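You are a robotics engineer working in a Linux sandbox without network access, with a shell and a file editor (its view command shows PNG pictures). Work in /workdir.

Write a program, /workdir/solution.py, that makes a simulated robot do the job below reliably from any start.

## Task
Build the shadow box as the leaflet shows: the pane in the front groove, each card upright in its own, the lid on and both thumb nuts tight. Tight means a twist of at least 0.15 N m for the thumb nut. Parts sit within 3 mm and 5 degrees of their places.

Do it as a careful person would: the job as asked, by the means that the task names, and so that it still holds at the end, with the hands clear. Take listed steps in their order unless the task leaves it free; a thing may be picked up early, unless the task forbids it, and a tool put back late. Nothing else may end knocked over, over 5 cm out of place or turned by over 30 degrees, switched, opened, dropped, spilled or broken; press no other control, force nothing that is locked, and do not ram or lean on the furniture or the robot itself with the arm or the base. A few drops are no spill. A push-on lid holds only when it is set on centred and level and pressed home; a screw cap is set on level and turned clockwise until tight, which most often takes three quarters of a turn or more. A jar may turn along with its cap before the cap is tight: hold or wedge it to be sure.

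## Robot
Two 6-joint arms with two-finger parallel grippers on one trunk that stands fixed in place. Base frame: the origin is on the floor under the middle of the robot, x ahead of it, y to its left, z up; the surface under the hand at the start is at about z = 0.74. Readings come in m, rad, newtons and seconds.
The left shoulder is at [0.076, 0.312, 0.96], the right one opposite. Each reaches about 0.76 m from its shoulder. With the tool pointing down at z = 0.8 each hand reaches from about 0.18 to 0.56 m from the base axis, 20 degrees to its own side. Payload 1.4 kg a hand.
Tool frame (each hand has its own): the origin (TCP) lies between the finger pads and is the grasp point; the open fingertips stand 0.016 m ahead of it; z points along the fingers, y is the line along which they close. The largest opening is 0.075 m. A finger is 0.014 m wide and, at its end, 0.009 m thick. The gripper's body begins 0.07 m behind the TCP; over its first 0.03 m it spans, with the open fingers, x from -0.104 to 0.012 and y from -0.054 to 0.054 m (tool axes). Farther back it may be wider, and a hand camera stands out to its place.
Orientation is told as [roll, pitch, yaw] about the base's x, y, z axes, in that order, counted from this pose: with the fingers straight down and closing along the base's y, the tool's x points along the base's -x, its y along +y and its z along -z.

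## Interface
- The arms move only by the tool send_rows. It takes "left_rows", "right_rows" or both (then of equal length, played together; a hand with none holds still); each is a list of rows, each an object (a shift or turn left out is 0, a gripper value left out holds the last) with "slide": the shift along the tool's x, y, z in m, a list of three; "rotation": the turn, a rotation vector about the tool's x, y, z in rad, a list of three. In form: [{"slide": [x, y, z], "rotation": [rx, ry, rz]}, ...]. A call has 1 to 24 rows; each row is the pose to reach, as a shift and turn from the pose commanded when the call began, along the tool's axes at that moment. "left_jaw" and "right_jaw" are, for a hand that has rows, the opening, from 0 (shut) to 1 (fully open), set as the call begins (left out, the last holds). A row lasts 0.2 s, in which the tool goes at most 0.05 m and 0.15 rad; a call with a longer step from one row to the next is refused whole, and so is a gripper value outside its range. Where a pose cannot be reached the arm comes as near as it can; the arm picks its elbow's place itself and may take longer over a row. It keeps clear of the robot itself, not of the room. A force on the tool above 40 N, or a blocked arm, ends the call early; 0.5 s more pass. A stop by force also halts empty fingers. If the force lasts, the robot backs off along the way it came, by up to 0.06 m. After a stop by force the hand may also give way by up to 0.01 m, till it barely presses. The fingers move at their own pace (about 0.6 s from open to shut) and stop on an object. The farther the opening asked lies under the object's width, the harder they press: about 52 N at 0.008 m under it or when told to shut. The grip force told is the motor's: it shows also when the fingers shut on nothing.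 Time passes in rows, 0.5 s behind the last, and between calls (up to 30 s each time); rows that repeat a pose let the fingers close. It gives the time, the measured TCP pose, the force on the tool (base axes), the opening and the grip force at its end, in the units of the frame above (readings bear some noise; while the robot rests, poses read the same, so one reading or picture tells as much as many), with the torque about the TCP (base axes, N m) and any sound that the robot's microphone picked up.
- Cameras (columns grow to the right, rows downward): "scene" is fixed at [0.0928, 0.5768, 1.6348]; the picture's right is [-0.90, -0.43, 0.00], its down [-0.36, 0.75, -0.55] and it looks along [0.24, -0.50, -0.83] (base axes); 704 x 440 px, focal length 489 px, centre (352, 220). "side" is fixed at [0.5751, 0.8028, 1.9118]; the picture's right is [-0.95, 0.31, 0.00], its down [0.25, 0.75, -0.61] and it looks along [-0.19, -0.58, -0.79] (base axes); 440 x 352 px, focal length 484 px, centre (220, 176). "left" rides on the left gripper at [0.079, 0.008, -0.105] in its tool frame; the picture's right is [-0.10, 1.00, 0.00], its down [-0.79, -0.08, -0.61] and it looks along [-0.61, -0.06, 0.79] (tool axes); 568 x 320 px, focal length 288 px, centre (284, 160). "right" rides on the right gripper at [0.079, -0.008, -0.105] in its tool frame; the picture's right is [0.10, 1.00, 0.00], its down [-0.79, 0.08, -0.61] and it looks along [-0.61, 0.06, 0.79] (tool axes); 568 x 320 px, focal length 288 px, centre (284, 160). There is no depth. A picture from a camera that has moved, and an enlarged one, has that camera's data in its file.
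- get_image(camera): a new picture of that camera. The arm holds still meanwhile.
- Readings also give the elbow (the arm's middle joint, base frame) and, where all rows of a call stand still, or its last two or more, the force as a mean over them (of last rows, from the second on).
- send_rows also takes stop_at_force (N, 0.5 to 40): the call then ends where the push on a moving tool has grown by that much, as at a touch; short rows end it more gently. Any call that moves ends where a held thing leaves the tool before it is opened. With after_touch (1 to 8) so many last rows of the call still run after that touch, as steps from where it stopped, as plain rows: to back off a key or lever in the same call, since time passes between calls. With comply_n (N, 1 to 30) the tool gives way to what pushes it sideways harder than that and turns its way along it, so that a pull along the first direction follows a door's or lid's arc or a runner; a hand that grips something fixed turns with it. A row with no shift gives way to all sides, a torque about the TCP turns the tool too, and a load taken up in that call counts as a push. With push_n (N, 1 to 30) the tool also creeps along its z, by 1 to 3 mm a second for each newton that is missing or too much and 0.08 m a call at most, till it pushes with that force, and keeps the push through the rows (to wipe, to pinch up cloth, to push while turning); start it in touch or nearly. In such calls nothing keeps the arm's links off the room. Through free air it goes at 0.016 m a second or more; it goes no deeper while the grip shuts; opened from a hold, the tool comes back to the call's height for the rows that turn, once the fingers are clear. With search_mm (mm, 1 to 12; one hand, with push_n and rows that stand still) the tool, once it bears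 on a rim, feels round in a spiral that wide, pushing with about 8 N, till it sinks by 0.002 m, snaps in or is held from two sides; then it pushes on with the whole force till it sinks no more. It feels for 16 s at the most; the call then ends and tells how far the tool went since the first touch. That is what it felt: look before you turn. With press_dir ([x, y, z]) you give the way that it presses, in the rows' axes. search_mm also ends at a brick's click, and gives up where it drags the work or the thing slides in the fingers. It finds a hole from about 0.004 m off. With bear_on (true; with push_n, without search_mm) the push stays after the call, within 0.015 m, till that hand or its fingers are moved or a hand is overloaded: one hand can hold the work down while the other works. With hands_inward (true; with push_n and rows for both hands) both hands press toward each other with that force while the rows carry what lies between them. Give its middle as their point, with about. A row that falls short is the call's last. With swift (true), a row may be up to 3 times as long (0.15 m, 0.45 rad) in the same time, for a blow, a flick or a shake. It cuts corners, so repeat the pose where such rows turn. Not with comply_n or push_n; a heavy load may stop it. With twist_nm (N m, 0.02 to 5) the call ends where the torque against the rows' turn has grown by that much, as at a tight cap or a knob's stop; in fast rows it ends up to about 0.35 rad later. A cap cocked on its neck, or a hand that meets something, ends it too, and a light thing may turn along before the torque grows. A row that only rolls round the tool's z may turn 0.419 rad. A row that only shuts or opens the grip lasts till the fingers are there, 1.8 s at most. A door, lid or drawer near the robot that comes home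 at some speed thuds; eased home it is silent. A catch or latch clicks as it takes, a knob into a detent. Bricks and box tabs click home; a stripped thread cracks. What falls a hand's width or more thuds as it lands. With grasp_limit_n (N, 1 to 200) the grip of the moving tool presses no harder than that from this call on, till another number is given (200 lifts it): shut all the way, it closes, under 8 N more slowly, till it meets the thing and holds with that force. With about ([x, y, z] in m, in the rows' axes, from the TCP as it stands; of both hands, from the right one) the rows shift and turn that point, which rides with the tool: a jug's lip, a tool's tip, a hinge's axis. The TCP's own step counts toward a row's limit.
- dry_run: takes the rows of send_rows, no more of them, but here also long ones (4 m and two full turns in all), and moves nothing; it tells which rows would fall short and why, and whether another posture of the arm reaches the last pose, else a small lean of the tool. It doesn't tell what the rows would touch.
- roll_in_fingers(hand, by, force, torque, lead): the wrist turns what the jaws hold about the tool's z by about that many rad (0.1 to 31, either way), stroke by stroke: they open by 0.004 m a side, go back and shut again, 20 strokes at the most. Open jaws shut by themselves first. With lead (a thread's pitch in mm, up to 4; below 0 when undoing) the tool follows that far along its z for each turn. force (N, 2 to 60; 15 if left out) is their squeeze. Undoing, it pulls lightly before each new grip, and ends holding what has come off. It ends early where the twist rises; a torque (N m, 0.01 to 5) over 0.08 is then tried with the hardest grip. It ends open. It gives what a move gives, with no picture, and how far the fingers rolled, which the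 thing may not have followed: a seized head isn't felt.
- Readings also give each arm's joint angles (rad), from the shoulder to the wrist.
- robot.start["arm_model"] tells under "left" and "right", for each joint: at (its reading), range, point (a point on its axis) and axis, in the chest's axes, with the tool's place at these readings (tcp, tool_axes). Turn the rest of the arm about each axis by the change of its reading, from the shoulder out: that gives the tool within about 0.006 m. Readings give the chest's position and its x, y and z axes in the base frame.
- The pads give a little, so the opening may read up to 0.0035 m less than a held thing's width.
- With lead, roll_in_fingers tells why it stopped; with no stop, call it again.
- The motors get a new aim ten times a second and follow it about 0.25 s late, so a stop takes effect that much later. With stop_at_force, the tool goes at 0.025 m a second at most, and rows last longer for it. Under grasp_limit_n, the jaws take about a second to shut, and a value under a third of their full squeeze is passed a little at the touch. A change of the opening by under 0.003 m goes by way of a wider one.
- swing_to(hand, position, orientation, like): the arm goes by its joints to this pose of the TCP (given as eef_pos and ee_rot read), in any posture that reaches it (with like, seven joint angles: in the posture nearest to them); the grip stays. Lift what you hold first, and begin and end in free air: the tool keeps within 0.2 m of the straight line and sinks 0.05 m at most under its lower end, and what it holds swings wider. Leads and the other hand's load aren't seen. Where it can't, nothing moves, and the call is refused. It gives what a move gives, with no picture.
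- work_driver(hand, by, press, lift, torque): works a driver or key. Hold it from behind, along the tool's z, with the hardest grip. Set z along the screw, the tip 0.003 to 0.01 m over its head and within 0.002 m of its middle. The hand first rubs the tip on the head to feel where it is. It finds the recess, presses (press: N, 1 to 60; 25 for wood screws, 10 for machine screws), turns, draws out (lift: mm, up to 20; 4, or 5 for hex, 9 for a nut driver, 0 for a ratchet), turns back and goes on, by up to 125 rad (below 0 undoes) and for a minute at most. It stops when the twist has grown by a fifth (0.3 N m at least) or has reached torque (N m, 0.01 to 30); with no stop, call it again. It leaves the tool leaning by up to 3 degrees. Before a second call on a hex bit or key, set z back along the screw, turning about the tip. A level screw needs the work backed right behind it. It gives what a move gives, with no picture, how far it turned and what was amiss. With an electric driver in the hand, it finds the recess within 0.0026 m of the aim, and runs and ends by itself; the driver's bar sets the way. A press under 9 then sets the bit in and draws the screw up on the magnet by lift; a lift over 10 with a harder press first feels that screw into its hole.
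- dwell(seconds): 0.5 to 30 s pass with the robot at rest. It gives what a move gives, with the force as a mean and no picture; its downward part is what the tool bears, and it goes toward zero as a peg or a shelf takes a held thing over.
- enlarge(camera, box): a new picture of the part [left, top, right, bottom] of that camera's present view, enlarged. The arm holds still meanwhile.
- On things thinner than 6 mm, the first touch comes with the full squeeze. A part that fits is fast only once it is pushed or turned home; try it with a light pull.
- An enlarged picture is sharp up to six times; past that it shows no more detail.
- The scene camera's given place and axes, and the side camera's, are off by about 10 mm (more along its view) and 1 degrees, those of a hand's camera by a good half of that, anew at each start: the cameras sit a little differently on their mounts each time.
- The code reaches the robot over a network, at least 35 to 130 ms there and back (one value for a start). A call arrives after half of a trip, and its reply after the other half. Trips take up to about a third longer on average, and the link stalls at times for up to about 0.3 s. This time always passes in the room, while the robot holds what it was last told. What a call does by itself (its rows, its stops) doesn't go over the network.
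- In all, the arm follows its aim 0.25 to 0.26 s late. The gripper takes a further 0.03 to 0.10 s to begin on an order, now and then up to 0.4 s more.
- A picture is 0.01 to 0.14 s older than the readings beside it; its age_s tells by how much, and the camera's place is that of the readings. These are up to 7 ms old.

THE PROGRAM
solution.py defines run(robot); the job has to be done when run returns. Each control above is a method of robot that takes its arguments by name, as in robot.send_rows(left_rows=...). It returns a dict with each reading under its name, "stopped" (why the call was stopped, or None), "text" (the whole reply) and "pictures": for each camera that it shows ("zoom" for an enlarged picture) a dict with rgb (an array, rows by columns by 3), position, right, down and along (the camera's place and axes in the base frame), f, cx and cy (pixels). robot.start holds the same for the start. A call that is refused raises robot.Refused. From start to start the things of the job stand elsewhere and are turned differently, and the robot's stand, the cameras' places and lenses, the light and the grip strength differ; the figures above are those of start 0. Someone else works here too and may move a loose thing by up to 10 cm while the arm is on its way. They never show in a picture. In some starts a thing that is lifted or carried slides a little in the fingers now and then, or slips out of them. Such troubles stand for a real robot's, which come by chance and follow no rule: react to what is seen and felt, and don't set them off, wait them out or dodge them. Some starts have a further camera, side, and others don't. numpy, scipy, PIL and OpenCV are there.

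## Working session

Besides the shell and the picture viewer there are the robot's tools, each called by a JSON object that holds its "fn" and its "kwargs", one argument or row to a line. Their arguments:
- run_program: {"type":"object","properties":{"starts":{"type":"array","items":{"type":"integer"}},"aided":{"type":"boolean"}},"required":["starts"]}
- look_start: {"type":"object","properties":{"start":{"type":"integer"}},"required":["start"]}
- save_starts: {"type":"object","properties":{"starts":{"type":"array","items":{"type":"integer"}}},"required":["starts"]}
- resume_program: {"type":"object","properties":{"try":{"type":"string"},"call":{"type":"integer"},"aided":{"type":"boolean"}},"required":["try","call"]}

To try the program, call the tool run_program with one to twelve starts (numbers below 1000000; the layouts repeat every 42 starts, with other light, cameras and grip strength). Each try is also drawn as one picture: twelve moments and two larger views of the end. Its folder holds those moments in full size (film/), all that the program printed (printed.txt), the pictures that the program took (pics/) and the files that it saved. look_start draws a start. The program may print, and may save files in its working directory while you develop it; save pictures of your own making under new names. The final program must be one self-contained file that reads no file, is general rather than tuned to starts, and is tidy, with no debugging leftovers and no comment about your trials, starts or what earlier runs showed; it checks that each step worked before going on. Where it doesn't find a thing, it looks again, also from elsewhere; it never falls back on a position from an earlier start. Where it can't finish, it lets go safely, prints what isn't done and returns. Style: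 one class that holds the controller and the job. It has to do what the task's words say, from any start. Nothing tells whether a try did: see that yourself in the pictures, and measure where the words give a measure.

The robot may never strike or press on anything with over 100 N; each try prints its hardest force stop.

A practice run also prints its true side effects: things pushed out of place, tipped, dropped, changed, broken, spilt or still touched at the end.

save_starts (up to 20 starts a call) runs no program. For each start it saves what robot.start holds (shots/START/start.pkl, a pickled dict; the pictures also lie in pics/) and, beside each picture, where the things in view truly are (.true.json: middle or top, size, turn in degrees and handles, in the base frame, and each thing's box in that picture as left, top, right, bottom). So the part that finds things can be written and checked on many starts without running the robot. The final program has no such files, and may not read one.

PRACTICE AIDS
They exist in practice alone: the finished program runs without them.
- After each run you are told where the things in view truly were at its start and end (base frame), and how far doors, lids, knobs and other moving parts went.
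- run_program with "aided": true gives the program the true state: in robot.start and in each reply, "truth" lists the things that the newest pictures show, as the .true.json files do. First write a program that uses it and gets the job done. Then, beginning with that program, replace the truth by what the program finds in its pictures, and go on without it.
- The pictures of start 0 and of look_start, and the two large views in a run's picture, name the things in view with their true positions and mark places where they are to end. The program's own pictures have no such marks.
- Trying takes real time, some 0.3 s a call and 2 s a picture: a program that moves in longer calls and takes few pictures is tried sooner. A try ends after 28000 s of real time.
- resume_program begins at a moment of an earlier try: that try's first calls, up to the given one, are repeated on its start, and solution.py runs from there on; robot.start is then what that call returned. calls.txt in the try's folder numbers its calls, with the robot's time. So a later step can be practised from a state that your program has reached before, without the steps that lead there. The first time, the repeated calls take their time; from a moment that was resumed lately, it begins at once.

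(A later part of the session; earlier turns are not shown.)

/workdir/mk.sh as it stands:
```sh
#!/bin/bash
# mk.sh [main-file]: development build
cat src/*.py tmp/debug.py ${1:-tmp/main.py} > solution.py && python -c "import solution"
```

```bash
cd /workdir && cat tmp/debug.py tmp/main.py tmp/off.py tmp/r1.py tmp/key.sh
```

```text
# ================= development harness =================
import pickle, time, traceback, os
np.set_printoptions(precision=4, suppress=True, linewidth=170)
TRUE = {'box': 'box frame', 'pane': 'front pane', 'lid': 'frame lid', 'leaflet': 'shadow box leaflet', 'holder': 'card holder', 'nut': 'thumb nut'}
def fmt(a, k=1, d=1): return '[' + ' '.join(f'{x * k:.{d}f}' for x in np.ravel(a)) + ']'
def fstep(a, b):
    s = step_between(a, b); return fmt(s[:3], 1e3) + fmt(s[3:], 1 / DEG)
class Tap:
    def __init__(s, robot):
        s.r, s.start, s.Refused, s.n, s.truth, s.t, s.calls = robot, robot.start, robot.Refused, 0, [], 0, []
    def __getattr__(s, name):
        def call(**kw):
            try: r = getattr(s.r, name)(**kw)
            except s.Refused as e: log('REFUSED', e); raise
            s.n += 1; s.t = r.get('t', s.t)
            if r.get('pictures'): s.truth = r.get('truth', [])
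            s.calls.append((s.n, name, {k: (len(v) if k.endswith('rows') else v) for k, v in kw.items()}, {k: v for k, v in r.items() if k != 'pictures'}))
            if r.get('stopped') or name not in ('send_rows', 'get_image', 'enlarge') or any(w in r['text'] for w in ('out of reach', 'sound', 'heard')) or 'search_mm' in kw:
                log('  !', name, '|', ' '.join(l for l in r['text'].split('\n') if not l.startswith(('left_', 'right_', 't:', 'chest', 'truth')) and 'joints allow' not in l)[:330])
            return r
        return call
LOG = []
def log(*a):
    LOG.append(f'{TAP.n:3d} {TAP.t:5.0f}s ' + ' '.join(str(x) for x in a))
class Debug(ShadowBoxBuilder):
    shots = 0
    def true_of(self, name):
        key = TRUE.get(name.split()[-1], name + ' card'); shape = self.things[name].shape
        mid = apply(self.pose(name), (shape.low + shape.high) / 2)
        c = [t for t in TAP.truth if t['name'] == key]
        if not c: return ''
        t = min(c, key=lambda t: np.linalg.norm(mid - t['centre']))
        return f"err {fmt(mid - t['centre'] + ([0, 0, .0095] if name == 'box' else np.zeros(3)), 1e3)} {wrap(yaw_of(self.pose(name)) / DEG - t['yaw'], 180):.1f} tilt {t.get('tilt')}"
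    def look(self, hand, around=None):
        v = super().look(hand, around); v.n = TAP.n
        return v
    def find(self, name, views, guesses, *a, **kw):
        t = time.process_time(); f = super().find(name, views, guesses, *a, **kw)
        if len(views) <= 2 and not self.unseen[2:3] or len(views) > 2:
            log('  find', name, [v.n for v in views] if len(views) < 4 else len(views), f'share {f.share:.2f} n {f.count:.0f}', fstep(self.pose(name), f.pose) if name in self.things or name in SIDE else '', f'{time.process_time() - t:.1f}s')
            parts = kw.get('parts') or self.parts(name)
            for v in views if len(views) <= 2 else (): self.draw(v, [(s, f.pose @ o) for s, o in parts], name)
        return f
    def draw(self, v, items, tag):
        im = cv2.resize(np.clip(v.image, 0, 255).astype(np.uint8)[:, :, ::-1], None, fx=1.5, fy=1.5, interpolation=cv2.INTER_CUBIC)
        for shape, pose in items:
            e = visible_edges(v, shape, pose, v.blockers + items, False, 900)
            for p, o in zip(e.pixels, e.border): cv2.circle(im, tuple(int(round(x * 16)) for x in ((p + .5) * 1.5 - .5)), 12, (0, 255, 0) if o else (255, 0, 255), -1, cv2.LINE_AA, 4)
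        cv2.imwrite(f'f{v.n:03d}_{tag.replace(" ", "")}.jpg', im)
    def calibrate_joints(self, views, radius):
        r = super().calibrate_joints(views, radius); log('cal', len(r), 'of', len(views), *[fmt(self.offsets[h], 1 / DEG) for h in SIDE]); return r
    def slide(self, hand, goal, *a, **kw):
        t0 = self.tool(hand); r = super().slide(hand, goal, *a, **kw)
        if VERBOSE: log('    slide', hand[0], fmt(goal[:3, 3] - t0[:3, 3], 1e3), 'left', fstep(self.tool(hand), goal), 'F', fmt(self.now[hand + '_ft_force']), f'w {self.opening(hand) * 1e3:.1f}')
        return r
    def travel(self, hand, goal, *a, **kw):
        r = super().travel(hand, goal, *a, **kw)
        if len(self.unseen) < 3: log('    travel' if r else 'TRAVEL FAILED', hand[0], fmt(goal[:3, 3], 1, 3), 'left', fmt(goal[:3, 3] - self.tool(hand)[:3, 3], 1e3), f'room {self.reach(hand, goal)[1]:.2f} free {self.space(hand)(self.joints(hand)) * 1e3:.0f} w {self.opening(hand) * 1e3:.1f}')
        return r
    def grasp(self, hand, name, grip):
        log('GRASP', name, hand, fmt(grip[:3, 3], 1e3, 0), f'tilt {np.degrees(np.arcsin(grip[2, 0])):.0f}'); r = super().grasp(hand, name, grip); log('  grasped', r, f'w {self.opening(hand) * 1e3:.1f}'); return r
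    def shove(self, name, plan):
        log('SHOVE', name, fstep(level(self.pose(name)), plan[2])); super().shove(name, plan); log('  shoved, off', fstep(plan[2], self.pose(name)), self.true_of(name))
    def align(self, hand, name):
        self.save('a'); LOG.pop()
        r = super().align(hand, name); k = KINDS[name]
        seat = min(k.seats, key=lambda s: sum(gap(self.pose('box') @ s, self.pose(name)) * np.array([1, .05])))
        tb = [t for t in TAP.truth if t['name'] == 'box frame']; tn = [t for t in TAP.truth if t['name'] == TRUE.get(name.split()[-1], name + ' card')]; tr = ''
        if tb and tn:
            tn = min(tn, key=lambda t: np.linalg.norm(t['centre'] - self.pose(name)[:3, 3])); B = standing(*tb[0]['centre'][:2], tb[0]['yaw'] * DEG) @ seat
            sh = self.things[name].shape; mid = (sh.low + sh.high) / 2
            tr = 'mid believed ' + fmt(apply(inverse(self.pose('box') @ seat) @ self.pose(name), mid) - mid, 1e3) + ' true ' + fmt(apply(inverse(B), tn['centre']) - mid, 1e3) + f" tilt {tn['tilt']}"
        log('  ALIGN', r, fstep(self.pose('box') @ seat, self.pose(name)), tr); return r
    def inspect(self, hand, name, seat, heights):
        self.save('i'); LOG.pop(); STATES[TAP.n]['args'] = hand, name, seat, heights
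        r = super().inspect(hand, name, seat, heights); log('  INSPECT', name, r and fmt([r.aside, r.low, r.high], 1e3), self.truth_in_box(name, seat)); return r
    def truth_in_box(self, name, seat):
        tb = [t for t in TAP.truth if t['name'] == 'box frame']; tn = [t for t in TAP.truth if t['name'] == TRUE.get(name.split()[-1], name + ' card')]
        if not (tb and tn): return ''
        tn = min(tn, key=lambda t: np.linalg.norm(t['centre'] - self.pose(name)[:3, 3])); B = standing(*tb[0]['centre'][:2], tb[0]['yaw'] * DEG) @ seat
        sh = self.things[name].shape; mid = (sh.low + sh.high) / 2
        return 'true ' + fmt(apply(inverse(B), tn['centre']) - mid, 1e3) + f" yaw {tn['yaw']} tilt {tn['tilt']} box {tb[0]['centre'][:2]} {tb[0]['yaw']}"
    def roll(self, hand, seat, end, *a, **kw):
        r = super().roll(hand, seat, end, *a, **kw)
        if kw: log(f'  roll {r[0]:.2f} {r[1]} w {self.opening(hand) * 1e3:.1f} F', fmt(self.now[hand + '_ft_force']), 'T', fmt(self.now[hand + '_wrist_torque'], 1, 2))
        return r
    def tighten(self, hand, seat, start):
        name = STEPS[len(self.done)]; t = self.truth_in_box(name, seat); t0 = self.tool(hand); r = super().tighten(hand, seat, start); log('  TIGHTEN', r, fstep(t0, self.tool(hand)), t); return r
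    def regrip(self, hand, name, seat, angle):
        super().regrip(hand, name, seat, angle); log('  regrip', fstep(self.round_stud(seat, angle), self.tool(hand)), f'w {self.opening(hand) * 1e3:.1f}', self.truth_in_box(name, seat)); self.save('g'); LOG.pop()
    def hunt(self, name): log('HUNT', name); super().hunt(name)
    def seek(self, name, views):
        r = super().seek(name, views); log('  SEEK', name, r); return r
    def fetch(self, name): self.save('before ' + name); return super().fetch(name)
    def play(self, hand, *a, **kw):
        held = self.family(hand)
        try: return super().play(hand, *a, **kw)
        except Slipped:
            log('SLIPPED', held); self.save('slipped'); TAP.get_image(camera='scene'); log([t for t in TAP.truth if held[0].split()[-1] in t['name']]); raise
    def save(self, tag):
        d = {k: v for k, v in vars(self).items() if k not in ('robot', 'things', 'now', 'replay', 'room')}
        d['things'] = {n: ([k for k, s in ALL.items() if s is t.shape][0], t.on, t.offset) for n, t in self.things.items()}
        STATES[TAP.n] = pickle.loads(pickle.dumps(d)); log('== ', tag, f'real {time.time() - T0:.0f}s cpu {time.process_time():.0f}s')
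    def restore(self, d):
        d = dict(d); d.pop('room', None); self.things = {n: SimpleNamespace(shape=ALL[k], on=on, offset=o) for n, (k, on, o) in d.pop('things').items()}; vars(self).update(d)
    def survey(self):
        if self.things: return
        super().survey(); TAP.get_image(camera='scene')
        for n in self.things:
            if self.things[n].on is None: log(n, fmt(self.pose(n)[:3, 3], 1, 3), f'{yaw_of(self.pose(n)) / DEG:.0f}', self.true_of(n), self.family(n)[1:])
        log('wall', self.unseen[0][2][1]); self.save('survey')
ALL = {**SHAPES, **{'seated ' + k: s for k, s in SEATED.items()}}
STATES = {}; VERBOSE = True; RESUME = None
def run(robot):
    global TAP, T0
    TAP = Tap(robot); T0 = time.time()
    if RESUME:
        folder, call = RESUME; TAP.start = pickle.load(open(f'/workdir/runs/{folder}/start.pkl', 'rb'))
        states, calls = pickle.load(open(f'/workdir/runs/{folder}/dump.pkl', 'rb'))[:2]
        TAP.calls = [c for c in calls if c[0] <= call]; TAP.n = call; STATES.update({k: v for k, v in states.items() if k <= call})
    pickle.dump(dict(TAP.start), open('start.pkl', 'wb'))
    try:
        b = Debug(TAP)
        if RESUME: b.restore(states[max(k for k in states if k <= call)]); b.now = [c[3] for c in TAP.calls if 'left_joint angles' in c[3]][-1]
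        main(b)
    except Exception:
        log(traceback.format_exc()); print(traceback.format_exc()[-600:])
    log(f'end real {time.time() - T0:.0f}s cpu {time.process_time():.0f}s')
    open('log.txt', 'w').write('\n'.join(LOG) + '\n'); pickle.dump((STATES, TAP.calls), open('dump.pkl', 'wb'))
def main(b):
    b.build(); log('DONE', b.done)
"""offline: rebuild builder + views from a run folder"""
import sys, glob, json, pickle, os, time
import numpy as np, cv2
from PIL import Image
src = ''.join(open(f).read() for f in sorted(glob.glob('/workdir/src/*.py'))) + open('/workdir/tmp/debug.py').read()
open('/workdir/tmp/_built.py', 'w').write(src)
exec(compile(src, '/workdir/tmp/_built.py', 'exec'))
def loadpic(path):
    d = json.load(open(path[:-4] + '.json')); d['rgb'] = np.array(Image.open(path).convert('RGB')); return d
class Replay:
    Refused = Exception
    def __init__(s, run):
        s.run = run
        s.states, s.calls = pickle.load(open(run + '/dump.pkl', 'rb'))[:2]
        n = int(run.split('start')[-1])
        pics = sorted(glob.glob(run + '/pics/*.png'))
        s.pics = [p for p in pics if not os.path.basename(p).startswith('000_')]
        if os.path.exists(run + '/start.pkl'): s.start = pickle.load(open(run + '/start.pkl', 'rb'))
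        else: s.start = pickle.load(open(f'/workdir/shots/{n}/start.pkl', 'rb'))
        s.shots = [c for c in s.calls if c[1] in ('get_image', 'enlarge')]
        s.pic_of = {c[0]: p for c, p in zip(s.shots[::-1], s.pics[::-1])}
        s.at = None
    def get_image(s, **kw):
        c = s.at; return {**c[3], 'pictures': {'x': loadpic(s.pic_of[c[0]])}}
    enlarge = get_image
def builder(run):
    global TAP, T0
    r = Replay(run); TAP = Tap(r); T0 = time.time(); b = Debug(TAP); b.replay = r
    return b
def view_at(b, n):
    r = b.replay; c = [c for c in r.shots if c[0] == n][0]; r.at = c; b.now = ([r.start] + [x[3] for x in r.calls if x[0] < n and 'left_joint angles' in x[3]])[-1]; TAP.n = n - 1
    return b.look(c[2]['camera'])
def all_views(b, upto=10 ** 9):
    return [view_at(b, c[0]) for c in b.replay.shots if c[2]['camera'] in SIDE and c[0] <= upto]
def overlay(v, items, k=1.5):
    im = cv2.resize(np.clip(v.image, 0, 255).astype(np.uint8)[:, :, ::-1], None, fx=k, fy=k, interpolation=cv2.INTER_CUBIC)
    for shape, pose in items:
        e = visible_edges(v, shape, pose, v.arms + items, False, 900)
        for p, o in zip(e.pixels, e.border): cv2.circle(im, tuple(int(round(x * 16)) for x in ((p + .5) * k - .5)), 12, (0, 255, 0) if o else (255, 0, 255), -1, cv2.LINE_AA, 4)
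    return im
def sheet(ims, cols, path='/workdir/tmp/a.png'):
    h, w = ims[0].shape[:2]; ims = [cv2.resize(i, (w, h)) for i in ims]
    ims = ims + [np.zeros_like(ims[0])] * (-len(ims) % cols)
    cv2.imwrite(path, np.vstack([np.hstack(ims[i:i + cols]) for i in range(0, len(ims), cols)]))
def flush():
    print('\n'.join(LOG)); LOG.clear()
def calibrated(s, run=None):
    b = builder(run or f'/workdir/runs/009_start{s}'); views = all_views(b)[:12]
    b.restore(pickle.load(open(f'/workdir/tmp/cal{s}.pkl', 'rb'))); b.aim_views(views)
    TAP.truth = [t for c in b.replay.shots for t in c[3].get('truth', [])]
    return b, views
RESUME = ('019_start11', 398)
def main(b):
    b.build(); log('DONE', b.done)
#!/bin/bash
# key.sh run start : key lines
grep -v "  find \|    slide \|    travel \|ALIGN True\|grasped True\|SEEK .* True" /workdir/runs/$1_start$2/log.txt | cut -c1-${3:-170}
```

```bash
cd /workdir && ./mk.sh && cat tmp/st.py tmp/out.py tmp/sl.py | head -80
```

```text
import re, glob, sys, numpy as np
from collections import defaultdict
for run in sys.argv[1:]:
    E, S, B, F = (defaultdict(list) for _ in range(4))
    for f in sorted(glob.glob(f'runs/{run}_start*/log.txt')):
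        name = None; last = []
        for l in open(f):
            m = re.search(r'==  before (\w+)', l)
            if m: name = {'first': 'nut', 'second': 'nut'}.get(m[1], m[1])
            m = re.search(r'find (\S+) \[.*share (\S+) n (\d+)', l)
            if m: last.append((m[1], float(m[2]), int(m[3])))
            if 'travel' in l or 'slide' in l: last = []
            if 'ALIGN' in l:
                v = [np.array(x.split(), float) for x in re.findall(r'\[([^\]]*)\]', l)]
                F[name].append('False' in l)
                if len(v) == 4 and 'True' in l: E[name].append(v[2] - v[3])
                h = [x[1] for x in last if x[0] != 'box']
                if h: S[name].append(h[0])
                if last: B[name].append(last[0][1])
                last = []
    for n in E:
        e = np.array(E[n]); print(run, f'{n:9s} n {len(e):3d} fail {sum(F[n]):2d} rms', np.sqrt((e ** 2).mean(0)).round(1), 'max', abs(e).max(0).round(1), 'held share', np.percentile(S[n], [0, 10, 50]).round(2), 'far box', np.percentile(B[n], [0, 10, 50]).round(2))
import re, glob, sys, numpy as np
for run in sys.argv[2:]:
    for f in sorted(glob.glob(f'runs/{run}_start*/log.txt')):
        for l in open(f):
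            m = re.search(r'==  before (\w+)', l)
            if m: name = m[1]
            if 'ALIGN' in l:
                v = [np.array(x.split(), float) for x in re.findall(r'\[([^\]]*)\]', l)]
                if 'False' in l or len(v) == 4 and abs(v[2] - v[3]).max() > float(sys.argv[1]): print(f[5:-8], name, l.strip()[:150])
import re, glob, sys, numpy as np
for f in sorted(glob.glob('runs/02[2-9]_start*/log.txt') + glob.glob('runs/03*_start*/log.txt')):
    name = None; out = []; n = 0
    for l in open(f):
        m = re.search(r'GRASP (.*) (left|right) ', l)
        if m: name, hand = m[1], m[2]; n += 'holder' not in name and name != 'box'
        m = re.search(r'find (left|right) \[.*share (\S+) n (\d+) \[(.*?)\]\[(.*?)\]', l)
        if m and float(m[2]) > .4:
            t, r = np.array(m[4].split(), float), np.array(m[5].split(), float)
            if np.linalg.norm(t) > 6 or abs(r[1]) > 3.5: out.append(f'{name}:{t.round().astype(int)}{r[1]:.0f}d')
        if 'SLIPPED' in l: out.append('SLIP ' + name)
    if out: print(f[5:-8], n, ' '.join(out)[:230])
print(len(glob.glob('runs/02[2-9]_start*/log.txt')))
```

{"fn": "run_program", "kwargs": {
  "starts": [126,140,210,211,212,213,214,215,216,217,218,219],
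  "aided": true
}}

```text
start 126: the program ran to its end; ended at 1266 s after 663 calls; force stops 0; side effects: none; picture: runs/027_start126/film.png
truly, at the start (base frame, m): box frame middle [0.474, 0.015, 0.808], turned 128.0 degrees; front pane middle [0.363, -0.226, 0.796], turned -91.0 degrees; snow card middle [0.453, 0.22, 0.796], turned -87.0 degrees; fir card middle [0.411, -0.227, 0.796], turned -91.0 degrees; village card middle [0.405, 0.217, 0.796], turned -87.0 degrees; hill card middle [0.459, -0.228, 0.796], turned -91.0 degrees; mountain card middle [0.501, 0.223, 0.796], turned -87.0 degrees; sky card middle [0.507, -0.229, 0.796], turned -91.0 degrees; backing card middle [0.549, 0.225, 0.796], turned -87.0 degrees; frame lid middle [0.288, 0.184, 0.753], turned -95.0 degrees; thumb nut middle [0.337, -0.088, 0.747], turned 95.0 degrees; thumb nut middle [0.305, -0.281, 0.747], turned -4.0 degrees; card holder middle [0.477, 0.221, 0.754], turned -87.0 degrees; card holder middle [0.435, -0.228, 0.754], turned -91.0 degrees; shadow box leaflet middle [0.703, 0.027, 0.873], turned -85.0 degrees
truly, at the end (base frame, m): box frame middle [0.432, 0.029, 0.808], turned 92.0 degrees; front pane middle [0.474, 0.03, 0.808], turned -88.0 degrees; snow card middle [0.462, 0.03, 0.808], turned -88.0 degrees; fir card middle [0.45, 0.03, 0.808], turned -88.0 degrees; village card middle [0.438, 0.029, 0.808], turned -88.0 degrees; hill card middle [0.426, 0.03, 0.808], turned -88.0 degrees; mountain card middle [0.414, 0.028, 0.808], turned -88.0 degrees; sky card middle [0.403, 0.028, 0.808], turned -88.0 degrees; backing card middle [0.39, 0.027, 0.808], turned -88.0 degrees; frame lid middle [0.432, 0.03, 0.872], turned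 -88.0 degrees; thumb nut middle [0.429, 0.109, 0.874], turned -158.0 degrees; thumb nut middle [0.435, -0.051, 0.874], turned 75.0 degrees; card holder middle [0.476, 0.221, 0.754], turned -86.0 degrees; ribbon reel middle [0.335, 0.555, 0.749], turned -80.0 degrees

start 140: the program ran to its end; ended at 1162 s after 628 calls; force stops 0; side effects: none; picture: runs/027_start140/film.png
truly, at the start (base frame, m): box frame middle [0.307, -0.121, 0.808], turned -174.0 degrees; front pane middle [0.326, -0.322, 0.796], turned -75.0 degrees; snow card middle [0.401, 0.145, 0.796], turned -64.0 degrees; fir card middle [0.372, -0.309, 0.796], turned -75.0 degrees; village card middle [0.358, 0.125, 0.796], turned -64.0 degrees; hill card middle [0.418, -0.297, 0.796], turned -75.0 degrees; mountain card middle [0.444, 0.166, 0.796], turned -64.0 degrees; sky card middle [0.465, -0.285, 0.796], turned -75.0 degrees; backing card middle [0.488, 0.187, 0.796], turned -64.0 degrees; frame lid middle [0.239, 0.156, 0.753], turned -88.0 degrees; thumb nut middle [0.188, -0.315, 0.747], turned -5.0 degrees; thumb nut middle [0.24, -0.353, 0.747], turned 78.0 degrees; ribbon reel middle [0.285, 0.455, 0.749], turned -80.0 degrees; red mailer right inner wall middle [0.293, 0.585, 0.741], turned to -0.0 degrees (shut 90.0, open 0.0); red mailer right wall top middle [0.293, 0.615, 0.741], turned to -0.0 degrees (shut 90.0, open 0.0); card holder middle [0.395, -0.303, 0.754], turned -75.0 degrees
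truly, at the end (base frame, m): box frame middle [0.363, -0.062, 0.808], turned 149.0 degrees; front pane middle [0.385, -0.027, 0.808], turned -31.0 degrees; snow card middle [0.379, -0.037, 0.808], turned -31.0 degrees; fir card middle [0.373, -0.047, 0.808], turned -31.0 degrees; village card middle [0.366, -0.056, 0.808], turned -31.0 degrees; hill card middle [0.361, -0.068, 0.808], turned -31.0 degrees; mountain card middle [0.354, -0.077, 0.808], turned -31.0 degrees; sky card middle [0.348, -0.088, 0.808], turned -31.0 degrees; backing card middle [0.342, -0.099, 0.808], turned -31.0 degrees; frame lid middle [0.363, -0.062, 0.872], turned -31.0 degrees; thumb nut middle [0.295, -0.021, 0.874], turned -81.0 degrees; thumb nut middle [0.432, -0.103, 0.874], turned -40.0 degrees; ribbon reel middle [0.285, 0.455, 0.749], turned -80.0 degrees; card holder middle [0.422, 0.155, 0.754], turned -64.0 degrees; red mailer right inner wall middle [0.293, 0.585, 0.741], turned to -0.0 degrees (shut 90.0, open 0.0); card holder middle [0.39, -0.305, 0.754], turned -75.0 degrees
truly, parts that move: red mailer right inner wall turns from 90 (shut) to 0 (open) degrees: -0 at the start, -0 to -0 on the way, -0 at the end; red mailer right wall top turns from 90 (shut) to 0 (open) degrees: -0 at the start, -0 to -0 on the way, -0 at the end

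start 210: the program ran to its end; ended at 1124 s after 593 calls; force stops 0; side effects: none; picture: runs/027_start210/film.png
truly, at the start (base frame, m): box frame middle [0.474, 0.015, 0.808], turned 128.0 degrees; front pane middle [0.363, -0.227, 0.796], turned -91.0 degrees; snow card middle [0.453, 0.22, 0.796], turned -87.0 degrees; fir card middle [0.411, -0.227, 0.796], turned -91.0 degrees; village card middle [0.405, 0.217, 0.796], turned -87.0 degrees; hill card middle [0.459, -0.228, 0.796], turned -91.0 degrees; mountain card middle [0.501, 0.222, 0.796], turned -87.0 degrees; sky card middle [0.507, -0.229, 0.796], turned -91.0 degrees; backing card middle [0.549, 0.225, 0.796], turned -87.0 degrees; frame lid middle [0.288, 0.184, 0.753], turned -95.0 degrees; thumb nut middle [0.337, -0.088, 0.747], turned 95.0 degrees; thumb nut middle [0.305, -0.281, 0.747], turned -4.0 degrees; card holder middle [0.477, 0.221, 0.754], turned -87.0 degrees; card holder middle [0.435, -0.228, 0.754], turned -91.0 degrees; shadow box leaflet middle [0.703, 0.027, 0.873], turned -85.0 degrees
truly, at the end (base frame, m): box frame middle [0.429, 0.027, 0.808], turned 92.0 degrees; front pane middle [0.471, 0.029, 0.808], turned -88.0 degrees; snow card middle [0.459, 0.027, 0.808], turned -88.0 degrees; fir card middle [0.447, 0.028, 0.808], turned -88.0 degrees; village card middle [0.435, 0.027, 0.808], turned -88.0 degrees; hill card middle [0.423, 0.027, 0.808], turned -88.0 degrees; mountain card middle [0.411, 0.025, 0.808], turned -88.0 degrees; sky card middle [0.399, 0.025, 0.808], turned -88.0 degrees; backing card middle [0.387, 0.025, 0.808], turned -88.0 degrees; frame lid middle [0.429, 0.027, 0.872], turned -89.0 degrees; thumb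 nut middle [0.426, 0.107, 0.874], turned -162.0 degrees; thumb nut middle [0.431, -0.053, 0.874], turned 78.0 degrees; card holder middle [0.477, 0.221, 0.754], turned -87.0 degrees; ribbon reel middle [0.335, 0.555, 0.749], turned -80.0 degrees

start 211: the program ran to its end; ended at 1174 s after 622 calls; force stops 0; side effects: none; picture: runs/027_start211/film.png
truly, at the start (base frame, m): box frame middle [0.434, -0.051, 0.808], turned 159.0 degrees; front pane middle [0.318, -0.272, 0.796], turned -94.0 degrees; snow card middle [0.44, 0.175, 0.796], turned -87.0 degrees; fir card middle [0.366, -0.276, 0.796], turned -94.0 degrees; village card middle [0.392, 0.173, 0.796], turned -87.0 degrees; hill card middle [0.414, -0.279, 0.796], turned -94.0 degrees; mountain card middle [0.488, 0.178, 0.796], turned -87.0 degrees; sky card middle [0.462, -0.282, 0.796], turned -94.0 degrees; backing card middle [0.536, 0.18, 0.796], turned -87.0 degrees; frame lid middle [0.236, 0.252, 0.753], turned -97.0 degrees; thumb nut middle [0.248, -0.152, 0.747], turned -2.0 degrees; thumb nut middle [0.252, -0.235, 0.747], turned 62.0 degrees; card holder middle [0.464, 0.177, 0.754], turned -87.0 degrees; card holder middle [0.39, -0.277, 0.754], turned -94.0 degrees
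truly, at the end (base frame, m): box frame middle [0.298, -0.02, 0.808], turned -61.0 degrees; front pane middle [0.261, -0.041, 0.808], turned -61.0 degrees; snow card middle [0.271, -0.034, 0.808], turned -61.0 degrees; fir card middle [0.283, -0.029, 0.808], turned -61.0 degrees; village card middle [0.293, -0.024, 0.808], turned -61.0 degrees; hill card middle [0.303, -0.017, 0.808], turned -61.0 degrees; mountain card middle [0.314, -0.012, 0.808], turned -61.0 degrees; sky card middle [0.325, -0.006, 0.808], turned -61.0 degrees; backing card middle [0.335, -0.001, 0.808], turned -61.0 degrees; frame lid middle [0.297, -0.021, 0.872], turned 119.0 degrees; thumb nut middle [0.259, 0.05, 0.874], turned 159.0 degrees; thumb nut middle [0.337, -0.09, 0.874], turned 76.0 degrees; card holder middle [0.389, -0.277, 0.754], turned -94.0 degrees; card holder middle [0.464, 0.177, 0.754], turned -87.0 degrees
truly, parts that move: red mailer right inner wall turns from 90 (shut) to 0 (open) degrees: -0 at the start, -0 to -0 on the way, -0 at the end

start 212: the program ran to its end; ended at 1113 s after 587 calls; force stops 0; side effects: none; picture: runs/027_start212/film.png
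truly, at the start (base frame, m): box frame middle [0.364, -0.155, 0.808], turned 22.0 degrees; front pane middle [0.457, -0.336, 0.796], turned -81.0 degrees; snow card middle [0.504, 0.058, 0.796], turned -79.0 degrees; fir card middle [0.505, -0.328, 0.796], turned -81.0 degrees; village card middle [0.457, 0.049, 0.796], turned -79.0 degrees; hill card middle [0.552, -0.321, 0.796], turned -81.0 degrees; mountain card middle [0.552, 0.067, 0.796], turned -79.0 degrees; sky card middle [0.6, -0.314, 0.796], turned -81.0 degrees; backing card middle [0.599, 0.075, 0.796], turned -79.0 degrees; frame lid middle [0.34, 0.058, 0.753], turned -100.0 degrees; thumb nut middle [0.336, -0.347, 0.747], turned 162.0 degrees; thumb nut middle [0.358, -0.438, 0.747], turned 98.0 degrees; ribbon reel middle [0.385, 0.405, 0.749], turned -80.0 degrees; red mailer right inner wall middle [0.393, 0.535, 0.741], turned to -0.0 degrees (shut 90.0, open 0.0); red mailer right wall top middle [0.393, 0.565, 0.741], turned to -0.0 degrees (shut 90.0, open 0.0); red mailer right front ear middle [0.315, 0.604, 0.741], turned to -0.0 degrees (shut 90.0, open 0.0)
truly, at the end (base frame, m): box frame middle [0.365, -0.167, 0.808], turned 89.0 degrees; front pane middle [0.406, -0.167, 0.808], turned 89.0 degrees; snow card middle [0.395, -0.168, 0.808], turned -91.0 degrees; fir card middle [0.383, -0.166, 0.808], turned 89.0 degrees; village card middle [0.37, -0.166, 0.808], turned -91.0 degrees; hill card middle [0.359, -0.167, 0.808], turned 89.0 degrees; mountain card middle [0.346, -0.167, 0.808], turned -91.0 degrees; sky card middle [0.334, -0.166, 0.808], turned 89.0 degrees; backing card middle [0.322, -0.167, 0.808], turned -91.0 degrees; frame lid middle [0.364, -0.168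, 0.872], turned -91.0 degrees; thumb nut middle [0.365, -0.087, 0.874], turned 99.0 degrees; thumb nut middle [0.364, -0.247, 0.874], turned 21.0 degrees; ribbon reel middle [0.385, 0.405, 0.749], turned -80.0 degrees; card holder middle [0.528, 0.062, 0.754], turned -79.0 degrees
truly, parts that move: red mailer right inner wall turns from 90 (shut) to 0 (open) degrees: -0 at the start, -0 to -0 on the way, -0 at the end; red mailer right wall top turns from 90 (shut) to 0 (open) degrees: -0 at the start, -0 to -0 on the way, -0 at the end; red mailer right front ear turns from 90 (shut) to 0 (open) degrees: -0 at the start, -0 to -0 on the way, -0 at the end

start 213: the program ran to its end; ended at 1352 s after 744 calls; force stops 0; side effects: none; picture: runs/027_start213/film.png
truly, at the start (base frame, m): box frame middle [0.556, -0.142, 0.808], turned -8.0 degrees; front pane middle [0.412, -0.344, 0.796], turned -106.0 degrees; snow card middle [0.488, 0.086, 0.796], turned -86.0 degrees; fir card middle [0.458, -0.357, 0.796], turned -106.0 degrees; village card middle [0.44, 0.083, 0.796], turned -86.0 degrees; hill card middle [0.504, -0.371, 0.796], turned -106.0 degrees; mountain card middle [0.536, 0.09, 0.796], turned -86.0 degrees; sky card middle [0.55, -0.384, 0.796], turned -106.0 degrees; backing card middle [0.584, 0.093, 0.796], turned -86.0 degrees; frame lid middle [0.339, 0.089, 0.753], turned -91.0 degrees; thumb nut middle [0.372, -0.177, 0.747], turned 91.0 degrees; thumb nut middle [0.349, -0.293, 0.747], turned 100.0 degrees; ribbon reel middle [0.385, 0.455, 0.749], turned -80.0 degrees; red mailer right inner wall middle [0.393, 0.585, 0.741], turned to -0.0 degrees (shut 90.0, open 0.0); card holder middle [0.481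, -0.364, 0.754], turned -106.0 degrees; red mailer right wall top middle [0.393, 0.615, 0.741], turned to -0.0 degrees (shut 90.0, open 0.0)
truly, at the end (base frame, m): box frame middle [0.369, -0.081, 0.808], turned -1.0 degrees; front pane middle [0.371, -0.039, 0.808], turned 178.0 degrees; snow card middle [0.37, -0.051, 0.808], turned -2.0 degrees; fir card middle [0.369, -0.063, 0.808], turned 179.0 degrees; village card middle [0.369, -0.075, 0.808], turned -2.0 degrees; hill card middle [0.369, -0.087, 0.808], turned 179.0 degrees; mountain card middle [0.369, -0.099, 0.808], turned -1.0 degrees; sky card middle [0.369, -0.111, 0.808], turned 178.0 degrees; backing card middle [0.368, -0.123, 0.808], turned -1.0 degrees; frame lid middle [0.368, -0.081, 0.872], turned -2.0 degrees; thumb nut middle [0.289, -0.079, 0.874], turned -138.0 degrees; thumb nut middle [0.449, -0.083, 0.874], turned 177.0 degrees; card holder middle [0.509, 0.088, 0.754], turned -64.0 degrees; ribbon reel middle [0.385, 0.455, 0.749], turned -80.0 degrees
truly, parts that move: red mailer right inner wall turns from 90 (shut) to 0 (open) degrees: -0 at the start, -0 to -0 on the way, -0 at the end; red mailer right wall top turns from 90 (shut) to 0 (open) degrees: -0 at the start, -0 to -0 on the way, -0 at the end

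start 214: the program ran to its end; ended at 1311 s after 694 calls; force stops 0; side effects: none; picture: runs/027_start214/film.png
truly, at the start (base frame, m): box frame middle [0.442, -0.026, 0.808], turned 91.0 degrees; front pane middle [0.47, -0.285, 0.796], turned -78.0 degrees; snow card middle [0.548, 0.203, 0.796], turned -97.0 degrees; fir card middle [0.517, -0.275, 0.796], turned -78.0 degrees; village card middle [0.5, 0.209, 0.796], turned -97.0 degrees; hill card middle [0.564, -0.265, 0.796], turned -78.0 degrees; mountain card middle [0.595, 0.197, 0.796], turned -97.0 degrees; sky card middle [0.611, -0.256, 0.796], turned -78.0 degrees; backing card middle [0.643, 0.191, 0.796], turned -97.0 degrees; frame lid middle [0.359, 0.229, 0.753], turned -97.0 degrees; thumb nut middle [0.283, -0.085, 0.747], turned 65.0 degrees; thumb nut middle [0.291, -0.163, 0.747], turned 71.0 degrees; ribbon reel middle [0.385, 0.555, 0.749], turned -80.0 degrees; red mailer right inner wall middle [0.393, 0.685, 0.741], turned to -0.0 degrees (shut 90.0, open 0.0); card holder middle [0.54, -0.27, 0.754], turned -78.0 degrees; red mailer right wall top middle [0.393, 0.715, 0.741], turned to -0.0 degrees (shut 90.0, open 0.0)
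truly, at the end (base frame, m): box frame middle [0.439, -0.022, 0.808], turned 95.0 degrees; front pane middle [0.481, -0.018, 0.808], turned 95.0 degrees; snow card middle [0.469, -0.02, 0.808], turned -85.0 degrees; fir card middle [0.457, -0.02, 0.808], turned 95.0 degrees; village card middle [0.446, -0.021, 0.808], turned -85.0 degrees; hill card middle [0.434, -0.022, 0.808], turned 95.0 degrees; mountain card middle [0.422, -0.024, 0.808], turned -85.0 degrees; sky card middle [0.409, -0.025, 0.808], turned 95.0 degrees; backing card middle [0.397, -0.026, 0.808], turned -85.0 degrees; frame lid middle [0.439, -0.022, 0.872], turned -85.0 degrees; thumb nut middle [0.446, -0.102, 0.874], turned -102.0 degrees; thumb nut middle [0.433, 0.058, 0.874], turned -84.0 degrees; card holder middle [0.506, -0.267, 0.754], turned -64.0 degrees
truly, parts that move: red mailer right inner wall turns from 90 (shut) to 0 (open) degrees: -0 at the start, -0 to -0 on the way, -0 at the end; red mailer right wall top turns from 90 (shut) to 0 (open) degrees: -0 at the start, -0 to -0 on the way, -0 at the end

start 215: the simulator could not run this start; take another

start 216: the program ran to its end; ended at 1233 s after 656 calls; force stops 0; side effects: none; picture: runs/027_start216/film.png
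truly, at the start (base frame, m): box frame middle [0.373, -0.029, 0.808], turned -172.0 degrees; front pane middle [0.402, -0.25, 0.796], turned -82.0 degrees; snow card middle [0.521, 0.164, 0.796], turned -55.0 degrees; fir card middle [0.449, -0.243, 0.796], turned -82.0 degrees; village card middle [0.482, 0.136, 0.796], turned -55.0 degrees; hill card middle [0.497, -0.236, 0.796], turned -82.0 degrees; mountain card middle [0.561, 0.191, 0.796], turned -55.0 degrees; sky card middle [0.544, -0.23, 0.796], turned -82.0 degrees; backing card middle [0.6, 0.219, 0.796], turned -55.0 degrees; frame lid middle [0.318, 0.153, 0.753], turned -93.0 degrees; thumb nut middle [0.284, -0.17, 0.747], turned 110.0 degrees; thumb nut middle [0.338, -0.199, 0.747], turned 77.0 degrees; ribbon reel middle [0.335, 0.505, 0.749], turned -80.0 degrees; card holder middle [0.473, -0.24, 0.754], turned -82.0 degrees; red mailer right inner wall middle [0.343, 0.635, 0.741], turned to -0.0 degrees (shut 90.0, open 0.0); red mailer right wall top middle [0.343, 0.665, 0.741], turned to -0.0 degrees (shut 90.0, open 0.0)
truly, at the end (base frame, m): box frame middle [0.39, -0.066, 0.808], turned 150.0 degrees; front pane middle [0.411, -0.03, 0.808], turned 150.0 degrees; snow card middle [0.405, -0.04, 0.808], turned -30.0 degrees; fir card middle [0.399, -0.05, 0.808], turned 150.0 degrees; village card middle [0.393, -0.06, 0.808], turned -30.0 degrees; hill card middle [0.387, -0.071, 0.808], turned 150.0 degrees; mountain card middle [0.381, -0.081, 0.808], turned -30.0 degrees; sky card middle [0.376, -0.092, 0.808], turned -30.0 degrees; backing card middle [0.37, -0.103, 0.808], turned -30.0 degrees; frame lid middle [0.39, -0.067, 0.872], turned -30.0 degrees; thumb nut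 middle [0.46, -0.105, 0.874], turned -100.0 degrees; thumb nut middle [0.321, -0.026, 0.874], turned -164.0 degrees; card holder middle [0.54, 0.177, 0.754], turned -55.0 degrees; ribbon reel middle [0.335, 0.505, 0.749], turned -80.0 degrees
truly, parts that move: red mailer right inner wall turns from 90 (shut) to 0 (open) degrees: -0 at the start, -0 to -0 on the way, -0 at the end; red mailer right wall top turns from 90 (shut) to 0 (open) degrees: -0 at the start, -0 to -0 on the way, -0 at the end

start 217: the program ran to its end; ended at 1173 s after 628 calls; force stops 0; side effects: none; picture: runs/027_start217/film.png
truly, at the start (base frame, m): box frame middle [0.414, -0.076, 0.808], turned 107.0 degrees; front pane middle [0.434, -0.308, 0.796], turned -96.0 degrees; snow card middle [0.496, 0.207, 0.796], turned -64.0 degrees; fir card middle [0.482, -0.313, 0.796], turned -96.0 degrees; village card middle [0.452, 0.187, 0.796], turned -64.0 degrees; hill card middle [0.529, -0.318, 0.796], turned -96.0 degrees; mountain card middle [0.539, 0.228, 0.796], turned -64.0 degrees; sky card middle [0.577, -0.323, 0.796], turned -96.0 degrees; backing card middle [0.582, 0.249, 0.796], turned -64.0 degrees; frame lid middle [0.337, 0.138, 0.753], turned -90.0 degrees; thumb nut middle [0.3, -0.231, 0.747], turned 54.0 degrees; thumb nut middle [0.367, -0.268, 0.747], turned 70.0 degrees; ribbon reel middle [0.385, 0.505, 0.749], turned -80.0 degrees; card holder middle [0.505, -0.315, 0.754], turned -96.0 degrees; red mailer right inner wall middle [0.393, 0.635, 0.741], turned to -0.0 degrees (shut 90.0, open 0.0); red mailer right wall top middle [0.393, 0.665, 0.741], turned to -0.0 degrees (shut 90.0, open 0.0)
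truly, at the end (base frame, m): box frame middle [0.375, -0.076, 0.808], turned 86.0 degrees; front pane middle [0.416, -0.078, 0.808], turned -94.0 degrees; snow card middle [0.404, -0.078, 0.808], turned -94.0 degrees; fir card middle [0.393, -0.076, 0.808], turned -94.0 degrees; village card middle [0.381, -0.077, 0.808], turned -94.0 degrees; hill card middle [0.368, -0.075, 0.808], turned -94.0 degrees; mountain card middle [0.357, -0.075, 0.808], turned -94.0 degrees; sky card middle [0.345, -0.074, 0.808], turned -94.0 degrees; backing card middle [0.333, -0.074, 0.808], turned -94.0 degrees; frame lid middle [0.376, -0.075, 0.872], turned -94.0 degrees; thumb nut middle [0.38, 0.004, 0.874], turned 50.0 degrees; thumb nut middle [0.37, -0.155, 0.874], turned 120.0 degrees; ribbon reel middle [0.385, 0.505, 0.749], turned -80.0 degrees; card holder middle [0.517, 0.217, 0.754], turned -64.0 degrees
truly, parts that move: red mailer right inner wall turns from 90 (shut) to 0 (open) degrees: -0 at the start, -0 to -0 on the way, -0 at the end; red mailer right wall top turns from 90 (shut) to 0 (open) degrees: -0 at the start, -0 to -0 on the way, -0 at the end

start 218: the program ran to its end; ended at 1129 s after 581 calls; force stops 0; side effects: none; picture: runs/027_start218/film.png
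truly, at the start (base frame, m): box frame middle [0.464, -0.136, 0.808], turned 59.0 degrees; front pane middle [0.393, -0.437, 0.796], turned -79.0 degrees; snow card middle [0.442, 0.081, 0.796], turned -77.0 degrees; fir card middle [0.44, -0.429, 0.796], turned -79.0 degrees; village card middle [0.395, 0.07, 0.796], turned -77.0 degrees; hill card middle [0.488, -0.42, 0.796], turned -79.0 degrees; mountain card middle [0.489, 0.092, 0.796], turned -77.0 degrees; sky card middle [0.535, -0.411, 0.796], turned -79.0 degrees; backing card middle [0.535, 0.103, 0.796], turned -77.0 degrees; frame lid middle [0.275, 0.093, 0.753], turned -86.0 degrees; thumb nut middle [0.238, -0.314, 0.747], turned 65.0 degrees; thumb nut middle [0.409, -0.297, 0.747], turned -137.0 degrees; ribbon reel middle [0.335, 0.405, 0.749], turned -80.0 degrees; red mailer right inner wall middle [0.343, 0.535, 0.741], turned to -0.0 degrees (shut 90.0, open 0.0); red mailer right wall top middle [0.343, 0.565, 0.741], turned to -0.0 degrees (shut 90.0, open 0.0); red mailer right outer wall middle [0.343, 0.596, 0.741], turned to -0.0 degrees (shut 90.0, open 0.0)
truly, at the end (base frame, m): box frame middle [0.394, -0.123, 0.808], turned 90.0 degrees; front pane middle [0.436, -0.122, 0.808], turned 90.0 degrees; snow card middle [0.424, -0.123, 0.808], turned -90.0 degrees; fir card middle [0.412, -0.123, 0.808], turned 90.0 degrees; village card middle [0.4, -0.122, 0.808], turned -90.0 degrees; hill card middle [0.388, -0.123, 0.808], turned 90.0 degrees; mountain card middle [0.376, -0.123, 0.808], turned -90.0 degrees; sky card middle [0.364, -0.123, 0.808], turned 90.0 degrees; backing card middle [0.353, -0.124, 0.808], turned -90.0 degrees; frame lid middle [0.394, -0.123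, 0.872], turned -90.0 degrees; thumb nut middle [0.394, -0.043, 0.874], turned -133.0 degrees; thumb nut middle [0.395, -0.203, 0.874], turned 147.0 degrees; ribbon reel middle [0.335, 0.405, 0.749], turned -80.0 degrees; card holder middle [0.466, 0.087, 0.754], turned -77.0 degrees
truly, parts that move: red mailer right inner wall turns from 90 (shut) to 0 (open) degrees: -0 at the start, -0 to -0 on the way, -0 at the end; red mailer right wall top turns from 90 (shut) to 0 (open) degrees: -0 at the start, -0 to -0 on the way, -0 at the end; red mailer right outer wall turns from 90 (shut) to 0 (open) degrees: -0 at the start, -0 to -0 on the way, -0 at the end

start 219: the program ran to its end; ended at 1216 s after 615 calls; force stops 0; side effects: none; picture: runs/027_start219/film.png
truly, at the start (base frame, m): box frame middle [0.363, -0.102, 0.808], turned 6.0 degrees; front pane middle [0.436, -0.293, 0.796], turned -113.0 degrees; snow card middle [0.502, 0.087, 0.796], turned -62.0 degrees; fir card middle [0.48, -0.312, 0.796], turned -113.0 degrees; village card middle [0.459, 0.064, 0.796], turned -62.0 degrees; hill card middle [0.525, -0.33, 0.796], turned -113.0 degrees; mountain card middle [0.544, 0.109, 0.796], turned -62.0 degrees; sky card middle [0.569, -0.349, 0.796], turned -113.0 degrees; backing card middle [0.586, 0.132, 0.796], turned -62.0 degrees; frame lid middle [0.339, 0.139, 0.753], turned 91.0 degrees; thumb nut middle [0.344, -0.25, 0.747], turned 107.0 degrees; thumb nut middle [0.289, -0.243, 0.747], turned -73.0 degrees; card holder middle [0.523, 0.098, 0.754], turned -62.0 degrees; card holder middle [0.502, -0.321, 0.754], turned -113.0 degrees
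truly, at the end (base frame, m): box frame middle [0.362, -0.064, 0.808], turned -73.0 degrees; front pane middle [0.322, -0.077, 0.808], turned -73.0 degrees; snow card middle [0.334, -0.074, 0.808], turned -73.0 degrees; fir card middle [0.345, -0.069, 0.808], turned -73.0 degrees; village card middle [0.356, -0.066, 0.808], turned -73.0 degrees; hill card middle [0.368, -0.063, 0.808], turned -73.0 degrees; mountain card middle [0.38, -0.059, 0.808], turned -73.0 degrees; sky card middle [0.391, -0.055, 0.808], turned -73.0 degrees; backing card middle [0.403, -0.052, 0.808], turned -73.0 degrees; frame lid middle [0.363, -0.064, 0.872], turned 107.0 degrees; thumb nut middle [0.386, -0.141, 0.874], turned 165.0 degrees; thumb nut middle [0.338, 0.012, 0.874], turned -105.0 degrees; ribbon reel middle [0.385, 0.505, 0.749], turned -80.0 degrees; card holder middle [0.522, 0.097, 0.754], turned -62.0 degrees
```

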